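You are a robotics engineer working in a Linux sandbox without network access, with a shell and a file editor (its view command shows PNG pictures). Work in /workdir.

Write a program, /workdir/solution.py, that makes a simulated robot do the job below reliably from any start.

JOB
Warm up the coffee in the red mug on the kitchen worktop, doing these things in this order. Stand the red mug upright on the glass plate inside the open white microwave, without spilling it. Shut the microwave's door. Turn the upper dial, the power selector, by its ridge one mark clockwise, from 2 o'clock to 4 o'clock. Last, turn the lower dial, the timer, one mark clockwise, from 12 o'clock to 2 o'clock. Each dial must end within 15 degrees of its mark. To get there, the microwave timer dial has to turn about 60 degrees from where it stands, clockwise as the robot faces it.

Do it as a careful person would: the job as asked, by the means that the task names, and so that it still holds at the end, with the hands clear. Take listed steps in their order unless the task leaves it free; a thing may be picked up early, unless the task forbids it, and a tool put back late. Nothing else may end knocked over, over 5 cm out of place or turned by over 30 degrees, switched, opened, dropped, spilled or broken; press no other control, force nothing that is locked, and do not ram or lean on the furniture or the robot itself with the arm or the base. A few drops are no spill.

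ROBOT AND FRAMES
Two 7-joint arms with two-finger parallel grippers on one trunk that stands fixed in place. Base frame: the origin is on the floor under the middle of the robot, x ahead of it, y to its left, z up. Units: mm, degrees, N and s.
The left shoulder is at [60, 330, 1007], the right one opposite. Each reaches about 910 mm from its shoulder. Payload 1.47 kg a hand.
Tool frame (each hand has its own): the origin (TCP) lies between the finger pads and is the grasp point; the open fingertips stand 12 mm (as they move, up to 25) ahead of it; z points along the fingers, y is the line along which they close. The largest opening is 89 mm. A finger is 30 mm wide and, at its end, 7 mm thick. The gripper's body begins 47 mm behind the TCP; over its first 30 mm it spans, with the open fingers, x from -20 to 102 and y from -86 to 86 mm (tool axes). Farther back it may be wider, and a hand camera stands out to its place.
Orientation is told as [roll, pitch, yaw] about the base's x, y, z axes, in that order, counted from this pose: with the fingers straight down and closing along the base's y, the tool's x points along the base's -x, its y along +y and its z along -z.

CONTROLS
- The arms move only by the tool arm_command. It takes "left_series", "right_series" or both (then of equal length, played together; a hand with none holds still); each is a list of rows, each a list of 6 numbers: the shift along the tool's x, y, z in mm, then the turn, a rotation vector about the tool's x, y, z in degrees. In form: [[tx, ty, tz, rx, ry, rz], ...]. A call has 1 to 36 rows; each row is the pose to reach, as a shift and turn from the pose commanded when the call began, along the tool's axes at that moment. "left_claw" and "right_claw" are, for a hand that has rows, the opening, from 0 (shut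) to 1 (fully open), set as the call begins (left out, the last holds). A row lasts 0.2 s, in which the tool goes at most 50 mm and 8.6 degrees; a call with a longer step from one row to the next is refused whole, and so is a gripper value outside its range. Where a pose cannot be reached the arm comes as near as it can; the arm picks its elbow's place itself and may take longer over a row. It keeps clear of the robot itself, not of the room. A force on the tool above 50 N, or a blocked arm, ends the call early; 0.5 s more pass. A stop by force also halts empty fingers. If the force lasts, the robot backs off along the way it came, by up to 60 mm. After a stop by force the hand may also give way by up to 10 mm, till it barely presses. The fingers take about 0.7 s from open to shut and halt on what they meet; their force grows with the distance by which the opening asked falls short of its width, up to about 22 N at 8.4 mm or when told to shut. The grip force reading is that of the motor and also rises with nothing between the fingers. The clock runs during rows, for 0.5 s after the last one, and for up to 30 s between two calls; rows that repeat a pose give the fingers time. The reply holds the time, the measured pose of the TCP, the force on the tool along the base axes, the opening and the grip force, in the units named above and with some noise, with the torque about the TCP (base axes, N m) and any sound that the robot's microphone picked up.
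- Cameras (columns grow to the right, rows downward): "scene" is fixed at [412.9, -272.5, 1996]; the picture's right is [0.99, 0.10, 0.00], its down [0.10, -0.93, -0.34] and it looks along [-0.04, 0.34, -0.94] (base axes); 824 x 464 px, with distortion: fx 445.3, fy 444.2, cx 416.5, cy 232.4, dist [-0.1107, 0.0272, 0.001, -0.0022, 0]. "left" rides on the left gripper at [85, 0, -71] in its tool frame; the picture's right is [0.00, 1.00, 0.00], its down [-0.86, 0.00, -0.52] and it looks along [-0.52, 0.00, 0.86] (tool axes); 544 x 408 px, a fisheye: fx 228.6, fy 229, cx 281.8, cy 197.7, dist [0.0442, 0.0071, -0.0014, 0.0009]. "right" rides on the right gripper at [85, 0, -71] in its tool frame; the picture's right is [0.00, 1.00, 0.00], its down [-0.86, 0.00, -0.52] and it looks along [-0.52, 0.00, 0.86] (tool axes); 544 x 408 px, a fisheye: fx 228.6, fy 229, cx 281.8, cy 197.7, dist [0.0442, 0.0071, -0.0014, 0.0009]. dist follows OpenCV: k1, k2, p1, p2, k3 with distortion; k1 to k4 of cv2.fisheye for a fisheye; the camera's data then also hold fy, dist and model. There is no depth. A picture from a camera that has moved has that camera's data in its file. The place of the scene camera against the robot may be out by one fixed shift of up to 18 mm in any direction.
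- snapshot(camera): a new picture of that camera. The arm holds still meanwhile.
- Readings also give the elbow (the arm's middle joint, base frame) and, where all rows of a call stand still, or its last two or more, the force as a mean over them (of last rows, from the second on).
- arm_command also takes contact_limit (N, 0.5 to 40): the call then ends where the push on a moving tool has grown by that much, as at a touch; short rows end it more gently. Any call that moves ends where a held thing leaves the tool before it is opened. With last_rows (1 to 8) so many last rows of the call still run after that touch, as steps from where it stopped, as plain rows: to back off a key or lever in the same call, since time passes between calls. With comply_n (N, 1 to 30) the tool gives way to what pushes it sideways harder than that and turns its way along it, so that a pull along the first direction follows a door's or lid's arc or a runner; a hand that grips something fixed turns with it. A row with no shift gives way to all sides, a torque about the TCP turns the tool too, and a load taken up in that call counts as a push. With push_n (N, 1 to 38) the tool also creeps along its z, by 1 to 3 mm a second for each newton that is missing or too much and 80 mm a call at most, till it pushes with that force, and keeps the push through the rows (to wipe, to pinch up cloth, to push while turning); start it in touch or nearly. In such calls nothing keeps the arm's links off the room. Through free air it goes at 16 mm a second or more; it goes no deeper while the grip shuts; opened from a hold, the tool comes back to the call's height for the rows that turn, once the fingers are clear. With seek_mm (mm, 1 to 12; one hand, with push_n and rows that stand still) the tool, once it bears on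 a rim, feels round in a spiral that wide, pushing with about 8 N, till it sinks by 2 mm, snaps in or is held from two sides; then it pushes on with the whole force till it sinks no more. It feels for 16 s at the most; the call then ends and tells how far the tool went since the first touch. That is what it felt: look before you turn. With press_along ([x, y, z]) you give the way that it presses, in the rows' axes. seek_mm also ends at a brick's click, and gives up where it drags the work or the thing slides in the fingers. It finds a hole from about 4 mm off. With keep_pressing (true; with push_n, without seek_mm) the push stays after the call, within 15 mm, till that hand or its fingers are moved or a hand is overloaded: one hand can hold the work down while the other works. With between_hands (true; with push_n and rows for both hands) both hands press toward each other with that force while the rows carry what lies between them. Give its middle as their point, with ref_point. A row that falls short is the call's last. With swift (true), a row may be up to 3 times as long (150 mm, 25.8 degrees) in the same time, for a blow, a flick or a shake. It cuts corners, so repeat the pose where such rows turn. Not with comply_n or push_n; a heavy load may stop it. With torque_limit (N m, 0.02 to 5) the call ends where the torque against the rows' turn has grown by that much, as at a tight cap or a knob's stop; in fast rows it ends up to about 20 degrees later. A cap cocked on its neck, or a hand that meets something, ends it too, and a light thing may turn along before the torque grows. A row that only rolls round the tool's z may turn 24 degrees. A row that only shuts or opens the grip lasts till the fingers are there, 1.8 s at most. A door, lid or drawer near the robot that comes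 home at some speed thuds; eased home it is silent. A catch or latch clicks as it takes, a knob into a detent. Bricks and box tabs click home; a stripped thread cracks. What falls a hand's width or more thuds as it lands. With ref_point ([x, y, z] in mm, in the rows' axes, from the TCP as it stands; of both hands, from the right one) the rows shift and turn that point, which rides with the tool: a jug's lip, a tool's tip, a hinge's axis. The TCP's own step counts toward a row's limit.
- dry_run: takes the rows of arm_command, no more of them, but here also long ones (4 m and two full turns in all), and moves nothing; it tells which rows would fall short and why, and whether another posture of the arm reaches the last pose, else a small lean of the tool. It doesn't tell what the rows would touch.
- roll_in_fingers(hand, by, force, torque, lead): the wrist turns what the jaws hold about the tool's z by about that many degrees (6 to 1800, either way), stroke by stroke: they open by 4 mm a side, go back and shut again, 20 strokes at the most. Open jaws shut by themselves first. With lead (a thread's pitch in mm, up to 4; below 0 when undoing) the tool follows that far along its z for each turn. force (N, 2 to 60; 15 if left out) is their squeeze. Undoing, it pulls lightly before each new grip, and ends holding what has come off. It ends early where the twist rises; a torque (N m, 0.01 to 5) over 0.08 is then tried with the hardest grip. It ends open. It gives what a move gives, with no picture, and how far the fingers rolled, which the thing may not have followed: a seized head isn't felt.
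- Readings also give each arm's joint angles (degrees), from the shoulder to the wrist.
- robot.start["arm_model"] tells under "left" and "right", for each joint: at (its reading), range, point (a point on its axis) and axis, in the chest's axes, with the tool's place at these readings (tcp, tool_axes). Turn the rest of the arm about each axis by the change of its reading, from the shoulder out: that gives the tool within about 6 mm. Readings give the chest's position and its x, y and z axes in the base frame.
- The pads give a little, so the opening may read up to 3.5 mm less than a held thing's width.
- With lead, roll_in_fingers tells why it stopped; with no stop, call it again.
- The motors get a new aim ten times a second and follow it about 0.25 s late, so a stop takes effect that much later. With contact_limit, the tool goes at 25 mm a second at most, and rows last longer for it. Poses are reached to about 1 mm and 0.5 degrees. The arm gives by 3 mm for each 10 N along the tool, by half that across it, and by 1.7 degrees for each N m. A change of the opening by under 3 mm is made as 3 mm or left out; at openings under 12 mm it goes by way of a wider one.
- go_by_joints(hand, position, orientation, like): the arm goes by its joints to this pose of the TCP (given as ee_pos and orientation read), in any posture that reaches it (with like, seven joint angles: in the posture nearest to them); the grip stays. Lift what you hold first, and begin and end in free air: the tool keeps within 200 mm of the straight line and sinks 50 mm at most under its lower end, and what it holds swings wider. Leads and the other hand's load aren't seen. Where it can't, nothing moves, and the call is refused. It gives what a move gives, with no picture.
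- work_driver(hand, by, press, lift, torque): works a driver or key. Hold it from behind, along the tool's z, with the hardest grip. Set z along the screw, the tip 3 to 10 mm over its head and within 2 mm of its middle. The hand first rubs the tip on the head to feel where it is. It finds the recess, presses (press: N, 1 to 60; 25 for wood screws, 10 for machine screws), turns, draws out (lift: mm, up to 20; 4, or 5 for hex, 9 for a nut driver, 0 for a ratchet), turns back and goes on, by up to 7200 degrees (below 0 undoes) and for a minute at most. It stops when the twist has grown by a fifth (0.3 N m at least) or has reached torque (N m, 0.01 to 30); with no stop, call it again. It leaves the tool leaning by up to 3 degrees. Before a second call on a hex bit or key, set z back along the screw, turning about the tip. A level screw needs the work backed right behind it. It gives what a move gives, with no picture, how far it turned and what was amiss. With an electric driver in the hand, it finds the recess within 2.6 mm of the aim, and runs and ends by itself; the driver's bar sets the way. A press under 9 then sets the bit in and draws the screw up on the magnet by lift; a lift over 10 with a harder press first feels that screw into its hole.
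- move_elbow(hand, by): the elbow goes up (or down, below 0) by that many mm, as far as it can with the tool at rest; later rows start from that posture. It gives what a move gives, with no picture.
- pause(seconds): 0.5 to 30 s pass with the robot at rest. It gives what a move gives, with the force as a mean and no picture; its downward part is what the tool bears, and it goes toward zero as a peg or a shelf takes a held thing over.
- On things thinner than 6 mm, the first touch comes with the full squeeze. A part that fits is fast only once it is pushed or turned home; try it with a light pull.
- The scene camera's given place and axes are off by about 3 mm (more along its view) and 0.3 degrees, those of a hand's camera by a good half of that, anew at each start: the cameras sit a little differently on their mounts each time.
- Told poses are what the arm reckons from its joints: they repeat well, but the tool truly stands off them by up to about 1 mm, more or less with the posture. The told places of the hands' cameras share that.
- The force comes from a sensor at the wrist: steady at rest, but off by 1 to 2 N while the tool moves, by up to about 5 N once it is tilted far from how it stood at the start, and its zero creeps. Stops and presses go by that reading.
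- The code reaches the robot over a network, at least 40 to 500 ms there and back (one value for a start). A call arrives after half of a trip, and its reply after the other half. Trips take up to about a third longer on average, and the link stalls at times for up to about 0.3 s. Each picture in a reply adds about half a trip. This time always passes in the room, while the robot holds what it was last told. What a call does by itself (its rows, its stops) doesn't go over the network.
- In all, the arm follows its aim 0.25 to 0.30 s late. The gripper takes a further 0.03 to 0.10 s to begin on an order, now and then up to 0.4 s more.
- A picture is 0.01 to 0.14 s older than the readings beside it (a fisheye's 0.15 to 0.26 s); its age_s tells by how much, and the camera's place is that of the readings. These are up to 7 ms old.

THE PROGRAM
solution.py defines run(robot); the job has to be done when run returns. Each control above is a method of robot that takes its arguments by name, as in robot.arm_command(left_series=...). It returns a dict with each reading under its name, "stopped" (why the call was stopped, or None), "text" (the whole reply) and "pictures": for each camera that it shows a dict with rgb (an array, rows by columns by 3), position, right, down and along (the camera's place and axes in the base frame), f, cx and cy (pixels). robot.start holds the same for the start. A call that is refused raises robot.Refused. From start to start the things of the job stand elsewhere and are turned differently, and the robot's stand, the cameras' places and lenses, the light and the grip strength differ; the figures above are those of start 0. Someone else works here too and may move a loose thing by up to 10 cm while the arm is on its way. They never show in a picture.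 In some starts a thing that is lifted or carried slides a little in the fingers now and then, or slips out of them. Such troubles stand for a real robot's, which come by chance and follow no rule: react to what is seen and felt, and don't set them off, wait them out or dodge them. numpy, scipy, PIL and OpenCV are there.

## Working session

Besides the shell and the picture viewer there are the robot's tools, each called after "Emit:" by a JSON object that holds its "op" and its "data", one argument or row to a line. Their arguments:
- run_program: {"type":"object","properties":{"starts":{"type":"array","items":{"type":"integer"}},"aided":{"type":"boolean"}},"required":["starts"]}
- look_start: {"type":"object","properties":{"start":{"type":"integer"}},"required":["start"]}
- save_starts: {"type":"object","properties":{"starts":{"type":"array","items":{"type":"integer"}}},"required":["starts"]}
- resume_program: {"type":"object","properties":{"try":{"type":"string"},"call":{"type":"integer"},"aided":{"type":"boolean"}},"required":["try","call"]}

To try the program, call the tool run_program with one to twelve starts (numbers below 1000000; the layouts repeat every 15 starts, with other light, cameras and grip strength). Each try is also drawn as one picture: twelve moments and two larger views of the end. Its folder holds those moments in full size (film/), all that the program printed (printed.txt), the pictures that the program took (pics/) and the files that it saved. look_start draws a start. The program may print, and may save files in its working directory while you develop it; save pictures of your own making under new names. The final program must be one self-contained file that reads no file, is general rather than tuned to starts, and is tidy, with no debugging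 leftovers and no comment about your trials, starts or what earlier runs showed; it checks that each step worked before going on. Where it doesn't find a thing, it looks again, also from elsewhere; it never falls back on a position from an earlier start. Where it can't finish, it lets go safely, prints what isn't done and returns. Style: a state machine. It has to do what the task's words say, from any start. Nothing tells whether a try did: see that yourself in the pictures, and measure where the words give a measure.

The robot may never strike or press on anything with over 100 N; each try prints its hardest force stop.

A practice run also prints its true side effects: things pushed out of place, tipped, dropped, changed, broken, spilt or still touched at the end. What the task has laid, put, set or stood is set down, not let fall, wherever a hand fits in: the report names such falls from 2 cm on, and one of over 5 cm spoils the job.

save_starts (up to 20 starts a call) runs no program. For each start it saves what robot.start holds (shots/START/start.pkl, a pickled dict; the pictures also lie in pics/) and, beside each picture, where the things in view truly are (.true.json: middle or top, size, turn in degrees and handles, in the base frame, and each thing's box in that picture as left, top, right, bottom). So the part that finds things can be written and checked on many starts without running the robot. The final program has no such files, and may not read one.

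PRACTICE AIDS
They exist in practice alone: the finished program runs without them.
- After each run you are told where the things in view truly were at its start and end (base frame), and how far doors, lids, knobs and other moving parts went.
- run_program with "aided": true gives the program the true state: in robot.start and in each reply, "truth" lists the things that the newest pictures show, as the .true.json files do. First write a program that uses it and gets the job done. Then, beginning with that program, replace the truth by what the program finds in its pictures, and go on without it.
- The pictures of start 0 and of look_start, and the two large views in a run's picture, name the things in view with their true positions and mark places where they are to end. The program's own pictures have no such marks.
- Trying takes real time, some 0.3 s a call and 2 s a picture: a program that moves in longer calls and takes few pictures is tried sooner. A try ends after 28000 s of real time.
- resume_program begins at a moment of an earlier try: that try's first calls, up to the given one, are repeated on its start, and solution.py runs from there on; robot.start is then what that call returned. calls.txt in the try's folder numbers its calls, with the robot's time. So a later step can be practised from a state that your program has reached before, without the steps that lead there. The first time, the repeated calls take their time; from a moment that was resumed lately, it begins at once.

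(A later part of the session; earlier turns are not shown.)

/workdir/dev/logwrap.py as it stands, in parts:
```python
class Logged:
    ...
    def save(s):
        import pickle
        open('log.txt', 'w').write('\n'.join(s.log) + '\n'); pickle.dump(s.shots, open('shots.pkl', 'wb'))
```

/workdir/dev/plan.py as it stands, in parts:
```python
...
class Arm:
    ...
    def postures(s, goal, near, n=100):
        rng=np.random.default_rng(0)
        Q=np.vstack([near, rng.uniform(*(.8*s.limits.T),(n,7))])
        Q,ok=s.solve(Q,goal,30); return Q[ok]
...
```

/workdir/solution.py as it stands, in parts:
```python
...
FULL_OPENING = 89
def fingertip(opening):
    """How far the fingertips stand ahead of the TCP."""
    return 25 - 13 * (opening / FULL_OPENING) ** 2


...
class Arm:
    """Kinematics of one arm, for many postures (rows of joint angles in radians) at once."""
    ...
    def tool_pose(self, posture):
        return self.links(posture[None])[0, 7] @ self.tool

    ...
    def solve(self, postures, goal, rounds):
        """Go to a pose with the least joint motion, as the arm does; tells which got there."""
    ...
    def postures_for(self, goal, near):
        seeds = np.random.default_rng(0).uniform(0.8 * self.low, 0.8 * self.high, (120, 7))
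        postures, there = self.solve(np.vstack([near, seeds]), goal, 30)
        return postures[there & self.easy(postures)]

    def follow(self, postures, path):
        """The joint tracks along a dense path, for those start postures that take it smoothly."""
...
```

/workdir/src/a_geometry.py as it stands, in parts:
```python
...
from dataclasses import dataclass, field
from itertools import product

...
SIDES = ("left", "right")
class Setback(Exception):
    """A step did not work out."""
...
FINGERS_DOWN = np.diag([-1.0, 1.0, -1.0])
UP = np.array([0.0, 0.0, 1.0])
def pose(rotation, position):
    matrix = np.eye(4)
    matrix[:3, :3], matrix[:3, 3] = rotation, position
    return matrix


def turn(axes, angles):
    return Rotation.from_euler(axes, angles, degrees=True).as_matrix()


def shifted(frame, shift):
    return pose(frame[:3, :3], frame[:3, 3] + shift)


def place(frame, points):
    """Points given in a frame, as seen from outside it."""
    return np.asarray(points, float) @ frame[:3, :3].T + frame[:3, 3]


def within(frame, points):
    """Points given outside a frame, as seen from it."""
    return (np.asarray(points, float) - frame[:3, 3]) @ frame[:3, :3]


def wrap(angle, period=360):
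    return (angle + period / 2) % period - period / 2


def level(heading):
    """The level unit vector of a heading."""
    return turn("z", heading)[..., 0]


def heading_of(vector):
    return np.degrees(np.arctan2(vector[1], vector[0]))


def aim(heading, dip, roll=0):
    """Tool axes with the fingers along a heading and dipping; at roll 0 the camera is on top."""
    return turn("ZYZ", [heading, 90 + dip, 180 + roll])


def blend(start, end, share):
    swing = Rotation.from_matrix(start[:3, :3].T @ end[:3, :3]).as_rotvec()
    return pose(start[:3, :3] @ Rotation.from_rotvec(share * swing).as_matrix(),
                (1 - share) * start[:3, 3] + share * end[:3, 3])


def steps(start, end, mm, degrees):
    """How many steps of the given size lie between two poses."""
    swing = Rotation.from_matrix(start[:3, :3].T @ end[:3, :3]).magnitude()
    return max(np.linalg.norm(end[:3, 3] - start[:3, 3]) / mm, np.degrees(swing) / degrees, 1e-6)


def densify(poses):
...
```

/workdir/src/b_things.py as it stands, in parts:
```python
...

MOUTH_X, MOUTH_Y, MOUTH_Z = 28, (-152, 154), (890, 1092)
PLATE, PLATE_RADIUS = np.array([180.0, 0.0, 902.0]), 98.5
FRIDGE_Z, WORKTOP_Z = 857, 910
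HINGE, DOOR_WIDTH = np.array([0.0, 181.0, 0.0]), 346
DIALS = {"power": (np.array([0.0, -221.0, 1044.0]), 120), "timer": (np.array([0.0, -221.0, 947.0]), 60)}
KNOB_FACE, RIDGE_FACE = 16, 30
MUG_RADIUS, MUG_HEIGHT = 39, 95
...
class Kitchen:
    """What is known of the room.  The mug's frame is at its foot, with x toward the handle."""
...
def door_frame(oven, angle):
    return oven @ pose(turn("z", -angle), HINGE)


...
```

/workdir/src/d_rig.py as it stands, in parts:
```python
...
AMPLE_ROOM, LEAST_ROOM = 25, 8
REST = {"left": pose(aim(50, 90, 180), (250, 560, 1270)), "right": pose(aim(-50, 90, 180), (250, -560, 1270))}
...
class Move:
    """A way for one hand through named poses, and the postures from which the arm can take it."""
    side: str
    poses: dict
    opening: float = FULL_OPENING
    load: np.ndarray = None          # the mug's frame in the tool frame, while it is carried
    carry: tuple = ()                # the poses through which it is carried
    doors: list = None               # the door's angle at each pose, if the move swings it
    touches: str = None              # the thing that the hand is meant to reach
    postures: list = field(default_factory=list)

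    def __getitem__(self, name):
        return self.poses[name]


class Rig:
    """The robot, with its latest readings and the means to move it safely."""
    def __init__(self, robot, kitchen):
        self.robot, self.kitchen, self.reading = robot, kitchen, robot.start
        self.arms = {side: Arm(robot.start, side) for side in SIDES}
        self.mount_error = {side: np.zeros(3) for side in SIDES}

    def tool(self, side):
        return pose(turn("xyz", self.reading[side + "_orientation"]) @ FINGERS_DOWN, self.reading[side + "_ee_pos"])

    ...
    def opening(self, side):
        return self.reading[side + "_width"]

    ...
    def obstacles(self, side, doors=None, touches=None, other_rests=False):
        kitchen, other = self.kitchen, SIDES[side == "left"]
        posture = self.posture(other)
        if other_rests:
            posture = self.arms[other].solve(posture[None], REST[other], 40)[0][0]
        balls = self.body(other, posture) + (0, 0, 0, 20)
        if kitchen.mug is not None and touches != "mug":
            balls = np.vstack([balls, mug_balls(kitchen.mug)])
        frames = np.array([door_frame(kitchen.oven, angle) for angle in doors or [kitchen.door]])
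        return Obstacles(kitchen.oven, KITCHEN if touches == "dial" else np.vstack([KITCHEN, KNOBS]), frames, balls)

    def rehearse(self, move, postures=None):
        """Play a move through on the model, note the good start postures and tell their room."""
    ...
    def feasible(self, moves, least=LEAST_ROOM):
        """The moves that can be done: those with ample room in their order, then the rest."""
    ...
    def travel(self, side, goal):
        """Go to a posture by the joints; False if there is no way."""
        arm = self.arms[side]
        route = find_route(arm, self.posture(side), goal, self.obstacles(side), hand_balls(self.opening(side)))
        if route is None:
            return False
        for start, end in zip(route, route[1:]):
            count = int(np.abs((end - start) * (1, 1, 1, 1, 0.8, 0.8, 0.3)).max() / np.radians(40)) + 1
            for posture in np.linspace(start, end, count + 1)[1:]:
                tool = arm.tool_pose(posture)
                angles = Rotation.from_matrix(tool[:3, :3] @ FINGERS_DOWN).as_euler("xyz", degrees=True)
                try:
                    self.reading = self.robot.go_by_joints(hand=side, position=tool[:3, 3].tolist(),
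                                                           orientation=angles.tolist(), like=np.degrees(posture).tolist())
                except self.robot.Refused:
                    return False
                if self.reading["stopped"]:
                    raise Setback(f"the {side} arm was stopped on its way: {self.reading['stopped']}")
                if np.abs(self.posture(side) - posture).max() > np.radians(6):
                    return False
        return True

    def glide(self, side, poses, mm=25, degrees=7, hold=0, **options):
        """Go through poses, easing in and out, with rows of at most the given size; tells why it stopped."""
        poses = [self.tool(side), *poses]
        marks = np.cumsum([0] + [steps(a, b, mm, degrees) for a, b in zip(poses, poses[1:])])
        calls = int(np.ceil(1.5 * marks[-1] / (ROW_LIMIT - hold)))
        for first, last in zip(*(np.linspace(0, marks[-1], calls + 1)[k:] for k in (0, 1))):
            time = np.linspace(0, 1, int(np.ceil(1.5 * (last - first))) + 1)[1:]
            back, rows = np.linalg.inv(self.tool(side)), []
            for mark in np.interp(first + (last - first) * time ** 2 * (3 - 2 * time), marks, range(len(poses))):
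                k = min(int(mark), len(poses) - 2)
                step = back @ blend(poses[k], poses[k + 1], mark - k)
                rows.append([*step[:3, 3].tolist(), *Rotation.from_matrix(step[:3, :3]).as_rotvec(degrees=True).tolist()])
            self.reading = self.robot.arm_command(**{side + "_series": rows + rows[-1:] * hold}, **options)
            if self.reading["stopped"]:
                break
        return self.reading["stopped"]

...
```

View /tmp/a.png

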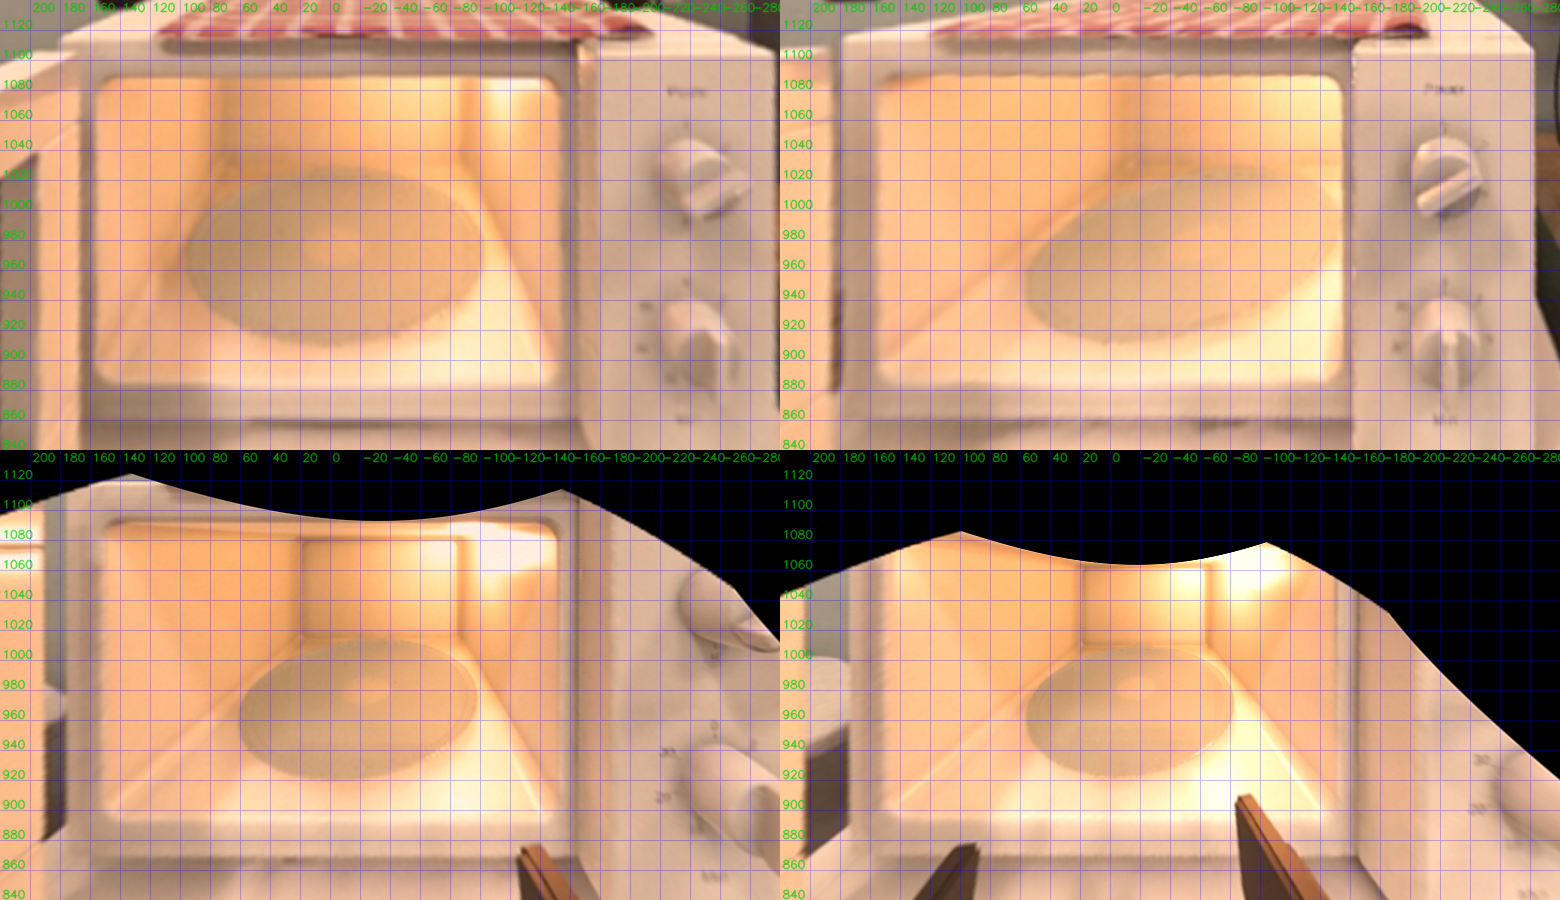

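View /tmp/b.png

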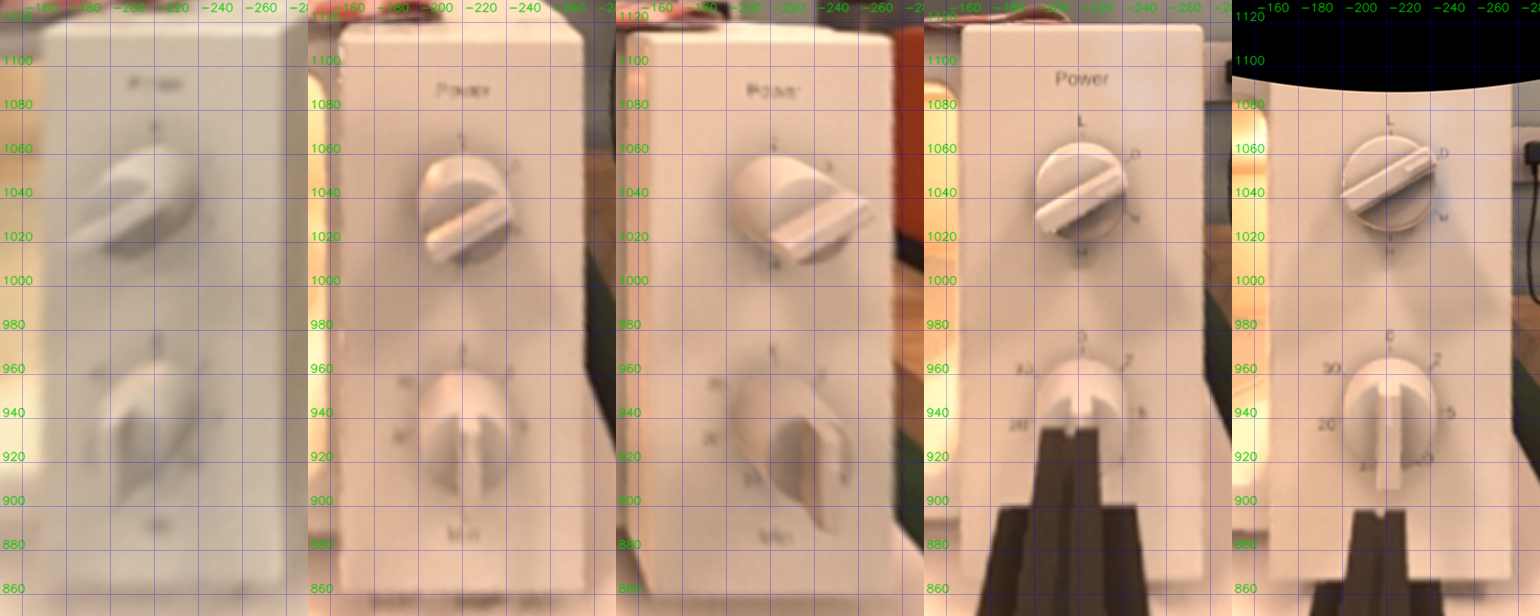

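```bash
cd /workdir/src && python3 - <<'E'
s=open('b_things.py').read()
s=s.replace("MOUTH_X, MOUTH_Y, MOUTH_Z = 28, (-152, 154), (890, 1092)","MOUTH_X, MOUTH_Y, MOUTH_Z = 30, (-154, 154), (887, 1092)")
s=s.replace("FRIDGE_Z, WORKTOP_Z = 857, 910","FRIDGE_Z, WORKTOP_Z = 850, 910").replace("KNOB_FACE, RIDGE_FACE = 16, 30","KNOB_FACE, RIDGE_FACE = 22, 32")
open('b_things.py','w').write(s)
s=open('a_geometry.py').read()
s=s.replace('''def blend(''','''def roll_pitch_yaw(tool):
    axes = tool[:3, :3] @ FINGERS_DOWN
    yaw = heading_of(axes[:, 0])
    pitch = heading_of((np.hypot(*axes[:2, 0]), -axes[2, 0]))
    return [float(heading_of((turn("ZY", [yaw, pitch]).T @ axes)[1:, 1])), float(pitch), float(yaw)]


def blend(''')
open('a_geometry.py','w').write(s)
s=open('d_rig.py').read()
s=s.replace('''                angles = Rotation.from_matrix(tool[:3, :3] @ FINGERS_DOWN).as_euler("xyz", degrees=True)
''','').replace("orientation=angles.tolist()","orientation=roll_pitch_yaw(tool)")
s=s.replace('''    postures: list = field(default_factory=list)
''','''    recipe: partial = None           # makes the same move for a mug that stands elsewhere
    postures: list = field(default_factory=list)
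''')
s=s.replace('''    def glide(self''','''    def rest(self, side):
        """Take an arm out of the other's way."""
        if steps(self.tool(side), REST[side], 20, 10) > 1:
            arm = self.arms[side]
            near = arm.solve(np.radians(self.robot.start[side + "_joint angles"])[None], REST[side], 40)[0][0]
            if not any(self.travel(side, goal) for goal in [near, *arm.postures_for(REST[side], near)[:4]]):
                raise Setback(f"the {side} arm finds no way to its place of rest")

    def begin(self, moves):
        """Bring a hand to the start of the first move that can be done; None if there is none."""
        for move in self.feasible(moves):
            self.rest(SIDES[move.side == "left"])
            if abs(self.opening(move.side) - move.opening) > 3:
                self.grip(move.side, move.opening)
            for posture in move.postures[:4]:
                if self.travel(move.side, posture) and self.can_go_on(move):
                    return move
        return None

    def can_go_on(self, move):
        """Whether the arm can do a move from the posture it is in."""
        arm = self.arms[move.side]
        first = next(iter(move.poses.values()))
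        tracks = arm.follow(self.posture(move.side)[None], densify([self.tool(move.side), first]))
        return len(tracks) > 0 and self.rehearse(move, tracks[:, -1]) >= LEAST_ROOM

    def glide(self''')
s=s.replace('''            posture = self.arms[other].solve(posture[None], REST[other], 40)[0][0]''','''            posture = self.rest_postures[other]''')
s=s.replace('''        self.mount_error =''','''        self.rest_postures = {side: arm.solve(self.posture(side)[None], REST[side], 40)[0][0]
                              for side, arm in self.arms.items()}
        self.mount_error =''')
s=s.replace('''            arm = self.arms[side]
            near = arm.solve(np.radians(self.robot.start[side + "_joint angles"])[None], REST[side], 40)[0][0]
            if not any(self.travel(side, goal) for goal in [near, *arm.postures_for(REST[side], near)[:4]]):''','''            goals = self.arms[side].postures_for(REST[side], self.rest_postures[side])
            if not any(self.travel(side, goal) for goal in goals[:5]):''')
open('d_rig.py','w').write(s)
s=open('a_geometry.py').read()
s=s.replace("from itertools import product","from functools import partial\nfrom itertools import product")
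open('a_geometry.py','w').write(s)
E
cat > f_moves.py <<'E'
# ------------------------------------------------------------------------------ the moves
# The microwave is too low for a grip from above, and a grip from the side needs the handle
# to point away from the hand.  So the mug is first stood ready with a grip from above.

SIDE_DIP, SIDE_GRIP_HEIGHT, TOP_GRIP_HEIGHT = 12, 42, 73
HANDLE_LEEWAY = 40               # how far the handle may point off the line between the fingers
LIFT = 12
LANE_X = -125                    # the mug is carried sideways this far in front of the microwave
READY_PLACES = [(-120, -425, WORKTOP_Z), (-66, -70, FRIDGE_Z), (-120, -520, WORKTOP_Z)]
DIAL_OPENING = 20


def lane(start, end):
    """Corners of the mug's way between two places, both at carrying height (oven frame)."""
    if abs(start[1] - end[1]) < 120 and max(start[1], end[1]) > -150:
        return []
    inner = np.sign(end[1] - start[1]) * min(60, abs(end[1] - start[1]) / 3)
    height = max(start[2], end[2])
    return [(LANE_X, start[1] + inner, height), (LANE_X, end[1] - inner, height)]


def loading_move(oven, side, heading, last_heading, depth, mug):
    """Take the mug from the side and stand it on the plate."""
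    def grip(foot, toward):
        return oven @ pose(aim(toward, SIDE_DIP), np.add(foot, SIDE_GRIP_HEIGHT * UP))

    foot = within(oven, mug[:3, 3])
    goal = np.array([depth, 0, PLATE[2]])
    lifted = np.array([*foot[:2], max(foot[2], goal[2]) + LIFT])
    entry = goal - (depth + 70) * level(last_heading) + LIFT * UP
    poses = {"look": grip(foot - 100 * level(heading) + 110 * UP, heading),
             "hover": grip(foot - 85 * level(heading) + 10 * UP, heading),
             "grasp": grip(foot, heading), "lift": grip(lifted, heading)}
    for k, corner in enumerate(lane(lifted, entry)):
        poses[f"lane {k}"] = grip(corner, heading + (last_heading - heading) * 0.7 * k)
    poses.update(entry=grip(entry, last_heading), over=grip(goal + LIFT * UP, last_heading))
    carry = tuple(poses)[3:]
    poses.update(down=grip(goal, last_heading), out=grip(entry - 8 * UP, last_heading))
    return Move(side, poses, load=np.linalg.inv(poses["grasp"]) @ mug, carry=carry, touches="mug",
                recipe=partial(loading_move, oven, side, heading, last_heading, depth))


def loading_moves(oven, mug, turned_at_will=False):
    """The ways to load the mug; if it may be turned at will, its handle is set straight ahead."""
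    handle = heading_of(oven[:3, :3].T @ mug[:3, 0])
    endings = [("left", 10), ("right", -8), ("right", 15), ("left", -3)]
    for depth, swing, (side, last) in product((165, 135), (0, -20, 20, -40, 40, -60, 60), endings):
        heading = last + swing
        if turned_at_will:
            turned = pose(oven[:3, :3] @ turn("z", heading), mug[:3, 3])
            yield loading_move(oven, side, heading, last, depth, turned)
        elif abs(wrap(heading - handle)) <= HANDLE_LEEWAY:
            yield loading_move(oven, side, heading, last, depth, mug)


def readying_move(oven, side, twist, long_way, goal, mug):
    """Take the mug from above and stand it in the given frame."""
    grip = pose(aim(twist, 90, 180), TOP_GRIP_HEIGHT * UP)
    start, end = np.linalg.inv(oven) @ mug, np.linalg.inv(oven) @ goal
    swing = wrap(heading_of(end[:, 0]) - heading_of(start[:, 0]))
    swing -= long_way * np.sign(swing) * 360
    height = max(start[2, 3], end[2, 3]) + LIFT
    lifted, over = (np.array([*frame[:2, 3], height]) for frame in (start, end))
    first, last = lane(lifted, over) or (lifted, over)

    def carried(foot, share):
        return oven @ pose(turn("z", share * swing) @ start[:3, :3], foot) @ grip

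    poses = {"look": shifted(mug @ grip, 110 * UP), "hover": shifted(mug @ grip, 52 * UP),
             "grasp": mug @ grip, "lift": carried(lifted, 0)}
    for k, share in enumerate(np.linspace(0, 1, 4)):
        poses[f"lane {k}"] = carried(np.add(first, share * np.subtract(last, first)), share)
    poses["over"] = carried(over, 1)
    carry = tuple(poses)[3:]
    poses.update(down=goal @ grip, out=shifted(goal @ grip, 110 * UP))
    return Move(side, poses, load=np.linalg.inv(grip), carry=carry, touches="mug",
                recipe=partial(readying_move, oven, side, twist, long_way, goal))


def readying_moves(oven, mug, goal):
    for side, slant, offset, long_way, flip in product(SIDES[::-1], (0, 22, -22), (0, 30, -30), (0, 1), (0, 180)):
        yield readying_move(oven, side, flip + offset, long_way, goal @ pose(turn("z", slant), 0), mug)


def door_move(oven, angle, side, radius, dip, first_heading, last_heading):
    """Push the door shut along its arc with the tips of the closed fingers."""
    angles = np.linspace(angle + 10, -1.5, int(angle / 2.5) + 6)
    tips = np.array([(x, y, fingertip(0)) for x in (-15, 15) for y in (-7, 7)])
    poses = {}
    for at in angles:
        door = door_frame(oven, at)
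        axes = oven[:3, :3] @ aim(last_heading + (first_heading - last_heading) * at / 90, dip, 180)
        lead = (tips @ axes.T @ door[:3, 0]).max()
        poses[at] = pose(axes, place(door, (-lead, -radius, 1085)) + (UP @ -axes[:, 2]) * 20 * UP)
    return Move(side, poses, opening=0, doors=np.minimum(angles - 1, angle).tolist())


def door_moves(oven, angle):
    for dip, radius, first, (side, last) in product((50, 70), (250, 200), (-70, -40, -100),
                                                    (("left", -10), ("left", -40), ("right", 10))):
        yield door_move(oven, angle, side, radius, dip, first, last)


def dial_pose(oven, name, angle, gap):
    """The tool in line with a dial's ridge, its fingertips this far from the knob's face."""
    return oven @ pose(aim(0, 0, angle), DIALS[name][0] - (KNOB_FACE + fingertip(DIAL_OPENING) + gap, 0, 0))


def dial_moves(oven, name, angle):
    mark = DIALS[name][1]
    for flip, side in product((0, 180), SIDES[::-1]):
        poses = {"look": dial_pose(oven, name, flip, 75), "hover": dial_pose(oven, name, flip + angle, 25),
                 "grasp": dial_pose(oven, name, flip + angle, 0), "turned": dial_pose(oven, name, flip + mark, 0),
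                 "off": dial_pose(oven, name, flip + mark, 25), "out": dial_pose(oven, name, flip, 75)}
        yield Move(side, poses, opening=DIAL_OPENING, touches="dial")


def viewing_move(oven, side, heading, dip, position):
    return Move(side, {"look": oven @ pose(aim(heading, dip, 180), position)})


E
cat > g_job.py <<'E'
# ------------------------------------------------------------------------------ the job

class Job:
    """The state machine: each state is a method that returns the next one."""

    def __init__(self, robot):
        self.kitchen = Kitchen()
        self.rig = Rig(robot, self.kitchen)
        self.eyes = Eyes(self.rig)

    def run(self):
        state = self.find_microwave
        while state:
            self.rig.robot.tag = state.__name__
            print(self.rig.reading['clock'], state.__name__)
            state = state()

    def glide(self, side, poses, **options):
        stop = self.rig.glide(side, poses, **options)
        if stop:
            raise Setback(stop)

    def find_microwave(self):
        rig, kitchen = self.rig, self.kitchen
        kitchen.oven, kitchen.door = self.eyes.oven()
        for side, view in (("right", (10, 65, (-250, -450, 1200))), ("left", (10, 50, (-230, -60, 1200)))):
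            move = viewing_move(kitchen.oven, side, *view)
            if rig.rehearse(move) and any(rig.travel(side, q) for q in move.postures[:3]):
                self.eyes.look(side)
        kitchen.mug = self.eyes.mug()
        return self.choose

    def choose(self):
        foot = within(self.kitchen.oven, self.kitchen.mug[:3, 3])
        if foot[0] > 100:
            return self.shut_door
        if any(self.rig.feasible(loading_moves(self.kitchen.oven, self.kitchen.mug), AMPLE_ROOM if self.fresh else LEAST_ROOM)):
            return self.load_mug
        return self.ready_mug
    fresh = True

    def take_mug(self, moves):
        rig, kitchen = self.rig, self.kitchen
        move = rig.begin(moves)
        if not move:
            raise Setback("no way to take the mug")
        side = move.side
        print(move.recipe.func.__name__, [a for a in move.recipe.args if np.ndim(a) == 0])
        for stage in ("look", "hover"):
            if stage == "hover":
                self.glide(side, [move["hover"]])
            self.eyes.look(side)
            old, kitchen.mug = kitchen.mug, self.eyes.mug()
            if steps(old, kitchen.mug, 15, 10) > 1:
                print('mug moved', old[:3, 3], kitchen.mug[:3, 3])
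                return None
            move = move.recipe(kitchen.mug)
        self.glide(side, [move["hover"]])
        self.glide(side, [move["grasp"]], contact_limit=4)
        self.eyes.look(side)
        rig.grip(side, 0)
        self.glide(side, [move["lift"]], mm=10)
        self.eyes.look(side)
        return move

    def set_down(self, move):
        side = move.side
        self.glide(side, [shifted(move["down"], 10 * UP)], mm=12)
        stop = self.rig.glide(side, [shifted(move["down"], -8 * UP)], mm=2, contact_limit=2.5)
        print('down', stop is not None, (self.rig.tool(side) - move["down"])[:3, 3].round(1))
        self.rig.grip(side, FULL_OPENING)
        self.eyes.look(side)
        self.glide(side, [move["out"]], mm=15)
        self.eyes.look(side)
        self.kitchen.mug = self.eyes.mug()

    def ready_mug(self):
        rig, oven = self.rig, self.kitchen.oven
        def moves():
            for spot in READY_PLACES:
                load = next(rig.feasible(loading_moves(oven, oven @ pose(np.eye(3), spot), True)), None)
                if load:
                    yield from readying_moves(oven, self.kitchen.mug, load["grasp"] @ load.load)
        move = self.take_mug(moves())
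        if move:
            self.glide(move.side, [move[name] for name in move.carry[1:]], mm=20, degrees=8)
            self.eyes.look(move.side)
            self.set_down(move)
            self.fresh = False
        return self.choose

    def load_mug(self):
        move = self.take_mug(loading_moves(self.kitchen.oven, self.kitchen.mug))
        if move:
            self.glide(move.side, [move[name] for name in move.carry[1:-1]], mm=20, degrees=5)
            self.eyes.look(move.side)
            self.glide(move.side, [move["over"]], contact_limit=6)
            self.eyes.look(move.side)
            self.set_down(move)
        return self.choose

    def shut_door(self):
        rig, kitchen = self.rig, self.kitchen
        move = rig.begin(door_moves(kitchen.oven, kitchen.door))
        if not move:
            raise Setback("no way to push the door")
        self.eyes.look(move.side)
        self.glide(move.side, [step for at, step in move.poses.items() if at > 7], mm=20)
        self.eyes.look(move.side)
        stop = rig.glide(move.side, [step for at, step in move.poses.items() if at <= 7], mm=3, contact_limit=25)
        print('door', stop is not None, (rig.tool(move.side) - move[-1.5])[:3, 3].round(1))
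        kitchen.door = 0
        self.glide(move.side, [step for at, step in move.poses.items() if at < 20][::-1])
        self.eyes.look(move.side)
        return self.set_power

    def set_dial(self, name):
        rig, oven = self.rig, self.kitchen.oven
        move = rig.begin(dial_moves(oven, name, DIALS[name][1] - 60))
        if not move:
            raise Setback("no way to the dial")
        side = move.side
        self.eyes.look(side)
        self.glide(side, [move["hover"]])
        self.eyes.look(side)
        along = oven[:3, 0]
        stop = rig.glide(side, [shifted(move["grasp"], 6 * along)], mm=2.5, contact_limit=3)
        depth = (rig.tool(side) - move["grasp"])[:3, 3] @ along
        print(name, side, stop is not None, depth)
        self.glide(side, [shifted(move["grasp"], (depth - 2) * along)])
        rig.grip(side, 0)
        self.glide(side, [shifted(move["turned"], (depth - 2) * along)], degrees=5)
        rig.grip(side, DIAL_OPENING)
        self.glide(side, [move["off"]])
        self.glide(side, [move["out"]])
        self.eyes.look(side)

    def set_power(self):
        self.set_dial("power")
        return self.set_timer

    def set_timer(self):
        self.set_dial("timer")
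        return self.clear_hands

    def clear_hands(self):
        for side in SIDES:
            self.rig.rest(side)


def run(robot):
    Job(robot).run()
E
cat > ../dev/eyes_aided.py <<'E'
class Eyes:
    def __init__(self, rig):
        self.rig = rig; self.th = {t['name']: t for t in rig.robot.start['truth']}
    def look(self, side):
        self.rig.reading = self.rig.robot.pause(seconds=.5)
        self.th.update({t['name']: t for t in self.rig.robot.snapshot(camera=side)['truth']})
    def oven(self):
        d = self.th['microwave door']
        return pose(np.eye(3), np.array(d['pivot']) * [1, 1, 0] - HINGE), d['now']
    def mug(self):
        m = self.th['mug']
        return pose(turn('z', m['yaw']), np.r_[m['centre'][:2], m['foot_top_z'][0]] - 19 * level(m['yaw']))


E
cat > ../dev/runwrap.py <<'E'
_run = run
def run(robot):
    import traceback, time
    robot = Logged(robot); t = time.process_time()
    try: _run(robot)
    except Exception: print(traceback.format_exc()[-900:])
    finally: robot.save(); print('cpu', round(time.process_time() - t))
E
cat > ../dev/build.sh <<'E'
#!/bin/bash
cd /workdir/src
case $1 in
 aided) cat a_*.py b_*.py c_*.py d_*.py ../dev/eyes_aided.py f_*.py g_*.py ../dev/logwrap.py ../dev/runwrap.py > ../solution.py;;
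 log) cat [a-g]_*.py ../dev/logwrap.py ../dev/runwrap.py > ../solution.py;;
 final) cat [a-g]_*.py > ../solution.py;;
esac
python3 -m py_compile ../solution.py
E
chmod +x ../dev/build.sh; ../dev/build.sh aided
cat > ../dev/fake.py <<'E'
"""Kinematic stand-in for the robot, to try the planner on made-up layouts."""
import sys, pickle, copy, time, numpy as np, importlib.util
spec=importlib.util.spec_from_file_location('S','/workdir/solution.py'); S=importlib.util.module_from_spec(spec); sys.modules['S']=S; spec.loader.exec_module(S)
from scipy.spatial.transform import Rotation as Rot
class Fake:
    class Refused(Exception): pass
    def __init__(s,start,oven,mug):
        s.start=dict(start); s.arms={h:S.Arm(start,h) for h in S.SIDES}; s.q={h:np.radians(start[h+'_joint angles']) for h in S.SIDES}
        s.w={h:88.8 for h in S.SIDES}; s.oven,s.mug,s.held,s.n,s.travel=oven,mug,None,0,0; s.door=90; s.start['truth']=s.truth(); s.lifts=0
    def truth(s):
        y=S.heading_of(s.mug[:,0]); c=s.mug[:3,3]+19*S.level(y)
        return [dict(name='mug',centre=c,yaw=y,foot_top_z=[s.mug[2,3]]),dict(name='microwave door',pivot=S.place(s.oven,S.HINGE),now=s.door)]
    def read(s,stop=None):
        s.n+=1; r=dict(stopped=stop,text='',clock=s.n,truth=s.truth())
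        for h in S.SIDES:
            T=s.arms[h].tool_pose(s.q[h]); r.update({h+'_ee_pos':T[:3,3],h+'_orientation':S.roll_pitch_yaw(T),h+'_width':s.w[h],h+'_joint angles':np.degrees(s.q[h]),h+'_wrist_force':[0,0,0],h+'_wrist_torque':[0,0,0],h+'_grip_force':0})
        return r
    def pause(s,seconds): return s.read()
    def snapshot(s,camera): return s.read()
    def dry_run(s,**k): return dict(stopped=None,text='all rows are reached')
    def go_by_joints(s,hand,position,orientation,like): s.travel+=np.abs(np.radians(like)-s.q[hand]).max(); s.q[hand]=np.radians(like); return s.read()
    def arm_command(s,**k):
        h='left' if 'left_series' in k else 'right'; A=s.arms[h]; T0=A.tool_pose(s.q[h]); rows=np.array(k[h+'_series'])
        assert len(rows)<=36; d=np.diff(np.vstack([np.zeros(6),rows]),axis=0); assert np.linalg.norm(d[:,:3],axis=1).max()<=50
        if h+'_claw' in k:
            s.w[h]=k[h+'_claw']*88.8
            if s.held and s.held[0]==h: s.held=None
            if s.w[h]<70 and np.linalg.norm((T0-s.mug)[:2,3])<10: s.held=(h,np.linalg.inv(T0)@s.mug); s.w[h]=77; s.lifts+=1
            elif s.w[h]<7 and abs(S.within(s.oven,T0[:3,3])[1]+221)<5: s.w[h]=7
        for i,r in enumerate(rows):
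            T=T0@S.pose(Rot.from_rotvec(r[3:],degrees=True).as_matrix(),r[:3]); q,ok=A.solve(s.q[h][None],T,12); s.q[h]=q[0]
            if not ok[0]: print('  !! falls short',s.tag if hasattr(s,'tag') else '')
            if s.held and s.held[0]==h:
                s.mug=T@s.held[1]; f=S.within(s.oven,s.mug[:3,3]); z=902 if f[0]>90 else 910 if f[1]<-357 else 850
                if f[2]<z-.1 and 'contact_limit' in k: s.mug[2,3]=z; return s.read('stopped: the force on the tool changed')
        return s.read()
def layout(n):
    import json
    st=pickle.load(open(f'/workdir/shots/{n}/start.pkl','rb')); th={}
    for c in ['scene','left','right']:
        for t in json.load(open(f'/workdir/shots/{n}/pics/000_{c}.true.json'))['things']: th.setdefault(t['name'],t)
    m=th['mug']
    return st,S.pose(np.eye(3),np.array(th['microwave door']['pivot'])*[1,1,0]-S.HINGE),S.pose(S.turn('z',m['yaw']),np.r_[m['centre'][:2],910]-19*S.level(m['yaw']))
if __name__=='__main__':
    import io,contextlib
    for n in map(int,sys.argv[1:]):
        f=Fake(*layout(n)); t=time.time(); o=io.StringIO()
        with contextlib.redirect_stdout(o):
            try: S._run(f)
            except S.Setback as e: print('SETBACK',e)
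        print(n,f.oven[:2,3],'lifts',f.lifts,'travel',round(np.degrees(f.travel)),'cpu',round(time.time()-t),[l for l in o.getvalue().split('\n') if any(w in l for w in('_move','SETBACK','!!','power ','timer '))],flush=True)
E
cd ../dev; export OMP_NUM_THREADS=1 OPENBLAS_NUM_THREADS=1; (timeout 550 python3 fake.py 0 1 2 3 4 5 6 7 > /tmp/f1.txt 2>&1 &  timeout 550 python3 fake.py 8 9 10 11 12 13 14 > /tmp/f2.txt 2>&1; wait); cat /tmp/f1.txt /tmp/f2.txt | sed -E 's/False [0-9.e-]+//g'
```

```text
0 [654. 227.] lifts 2 travel 1548 cpu 5 ["readying_move ['right', 180, 0]", "loading_move ['left', 10, 10, 165]", 'power right ', 'timer right ']
1 [554. -23.] lifts 2 travel 1770 cpu 10 ["readying_move ['right', 0, 0]", "loading_move ['right', -48, -8, 165]", 'power right ', 'timer right ']
2 [654. 227.] lifts 2 travel 1750 cpu 6 ["readying_move ['right', 0, 0]", "loading_move ['left', 10, 10, 165]", 'power right ', 'timer right ']
3 [754. 227.] lifts 1 travel 1035 cpu 5 ["loading_move ['left', -10, 10, 165]", 'power right ', 'timer right ']
4 [704. 277.] lifts 2 travel 1696 cpu 5 ["readying_move ['right', 0, 0]", "loading_move ['left', 10, 10, 165]", 'power right ', 'timer right ']
5 [554. 227.] lifts 1 travel 1234 cpu 6 ["loading_move ['left', -30, 10, 165]", 'power right ', 'timer right ']
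6 [754. 227.] lifts 2 travel 1640 cpu 6 ["readying_move ['right', 0, 0]", "loading_move ['left', 10, 10, 165]", 'power right ', 'timer right ']
7 [654. 227.] lifts 2 travel 1862 cpu 6 ["readying_move ['right', 0, 0]", "loading_move ['left', 10, 10, 165]", 'power right ', 'timer right ']
8 [654. 227.] lifts 2 travel 1879 cpu 6 ["readying_move ['right', 0, 0]", "loading_move ['left', 10, 10, 165]", 'power right ', 'timer right ']
9 [554. -23.] lifts 2 travel 1801 cpu 7 ["readying_move ['right', 0, 0]", "loading_move ['right', -48, -8, 165]", 'power right ', 'timer right ']
10 [554. 227.] lifts 1 travel 1243 cpu 8 ["loading_move ['left', -50, 10, 165]", 'power right ', 'timer right ']
11 [754. 227.] lifts 1 travel 1081 cpu 4 ["loading_move ['left', 10, 10, 165]", 'power right ', 'timer right ']
12 [754. 227.] lifts 1 travel 1083 cpu 4 ["loading_move ['left', -63, -3, 165]", 'power right ', 'timer right ']
13 [704. 277.] lifts 1 travel 1246 cpu 7 ["loading_move ['left', -10, 10, 165]", 'power right ', 'timer right ']
14 [704. -23.] lifts 2 travel 1822 cpu 4 ["readying_move ['right', 0, 0]", "loading_move ['right', -8, -8, 165]", 'power right ', 'timer right ']
```

```bash
cd /workdir && ls -la . src dev runs && wc -l src/*.py dev/*.py && cat dev/build.sh
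```

```text
.:
total 76
drwxr-xr-x  9 agent agent  4096 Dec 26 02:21 .
drwxr-xr-x 22 root  root   4096 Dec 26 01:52 ..
drwxr-xr-x  2 agent agent  4096 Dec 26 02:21 __pycache__
drwxr-xr-x  2 agent agent  4096 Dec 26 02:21 dev
drwxr-xr-x  2 agent agent  4096 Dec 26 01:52 pics
drwxr-xr-x  4 agent agent  4096 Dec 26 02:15 runs
drwxr-xr-x 17 agent agent  4096 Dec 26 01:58 shots
-rw-r--r--  1 agent agent 38800 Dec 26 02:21 solution.py
drwxr-xr-x  2 agent agent  4096 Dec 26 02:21 src
drwxr-xr-x  3 agent agent  4096 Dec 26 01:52 start0

dev:
total 72
drwxr-xr-x 2 agent agent 4096 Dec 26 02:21 .
drwxr-xr-x 9 agent agent 4096 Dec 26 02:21 ..
-rw-r--r-- 1 agent agent 2511 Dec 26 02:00 base.py
-rwxr-xr-x 1 agent agent  329 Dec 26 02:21 build.sh
-rw-r--r-- 1 agent agent 1384 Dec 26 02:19 calib.py
-rw-r--r-- 1 agent agent 1186 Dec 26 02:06 edges.py
-rw-r--r-- 1 agent agent 1525 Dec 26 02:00 explore1.py
-rw-r--r-- 1 agent agent  601 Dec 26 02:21 eyes_aided.py
-rw-r--r-- 1 agent agent 3706 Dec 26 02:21 fake.py
-rw-r--r-- 1 agent agent 1554 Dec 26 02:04 kin.py
-rw-r--r-- 1 agent agent 2099 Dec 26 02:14 logwrap.py
-rw-r--r-- 1 agent agent 1603 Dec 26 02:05 ortho.py
-rw-r--r-- 1 agent agent 6016 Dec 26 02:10 plan.py
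-rw-r--r-- 1 agent agent 2827 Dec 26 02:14 probe.py
-rw-r--r-- 1 agent agent  257 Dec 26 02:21 runwrap.py
-rw-r--r-- 1 agent agent  661 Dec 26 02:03 sheet.py
-rw-r--r-- 1 agent agent 1886 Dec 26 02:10 study.py

runs:
total 16
drwxr-xr-x 4 agent agent 4096 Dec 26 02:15 .
drwxr-xr-x 9 agent agent 4096 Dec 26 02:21 ..
drwxr-xr-x 4 agent agent 4096 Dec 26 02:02 002_start0
drwxr-xr-x 4 agent agent 4096 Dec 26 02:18 003_start3

src:
total 56
drwxr-xr-x 2 agent agent 4096 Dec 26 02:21 .
drwxr-xr-x 9 agent agent 4096 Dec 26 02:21 ..
-rw-r--r-- 1 agent agent 3045 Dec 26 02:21 a_geometry.py
-rw-r--r-- 1 agent agent 2975 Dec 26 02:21 b_things.py
-rw-r--r-- 1 agent agent 9005 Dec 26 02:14 c_arm.py
-rw-r--r-- 1 agent agent 8407 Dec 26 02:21 d_rig.py
-rw-r--r-- 1 agent agent 6396 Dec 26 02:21 f_moves.py
-rw-r--r-- 1 agent agent 6015 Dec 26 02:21 g_job.py
   99 src/a_geometry.py
   61 src/b_things.py
  183 src/c_arm.py
  163 src/d_rig.py
  121 src/f_moves.py
  152 src/g_job.py
   46 dev/base.py
   26 dev/calib.py
   21 dev/edges.py
   27 dev/explore1.py
   14 dev/eyes_aided.py
   51 dev/fake.py
   27 dev/kin.py
   29 dev/logwrap.py
   25 dev/ortho.py
   99 dev/plan.py
   44 dev/probe.py
    7 dev/runwrap.py
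   11 dev/sheet.py
   36 dev/study.py
 1242 total
#!/bin/bash
cd /workdir/src
case $1 in
 aided) cat a_*.py b_*.py c_*.py d_*.py ../dev/eyes_aided.py f_*.py g_*.py ../dev/logwrap.py ../dev/runwrap.py > ../solution.py;;
 log) cat [a-g]_*.py ../dev/logwrap.py ../dev/runwrap.py > ../solution.py;;
 final) cat [a-g]_*.py > ../solution.py;;
esac
python3 -m py_compile ../solution.py
```

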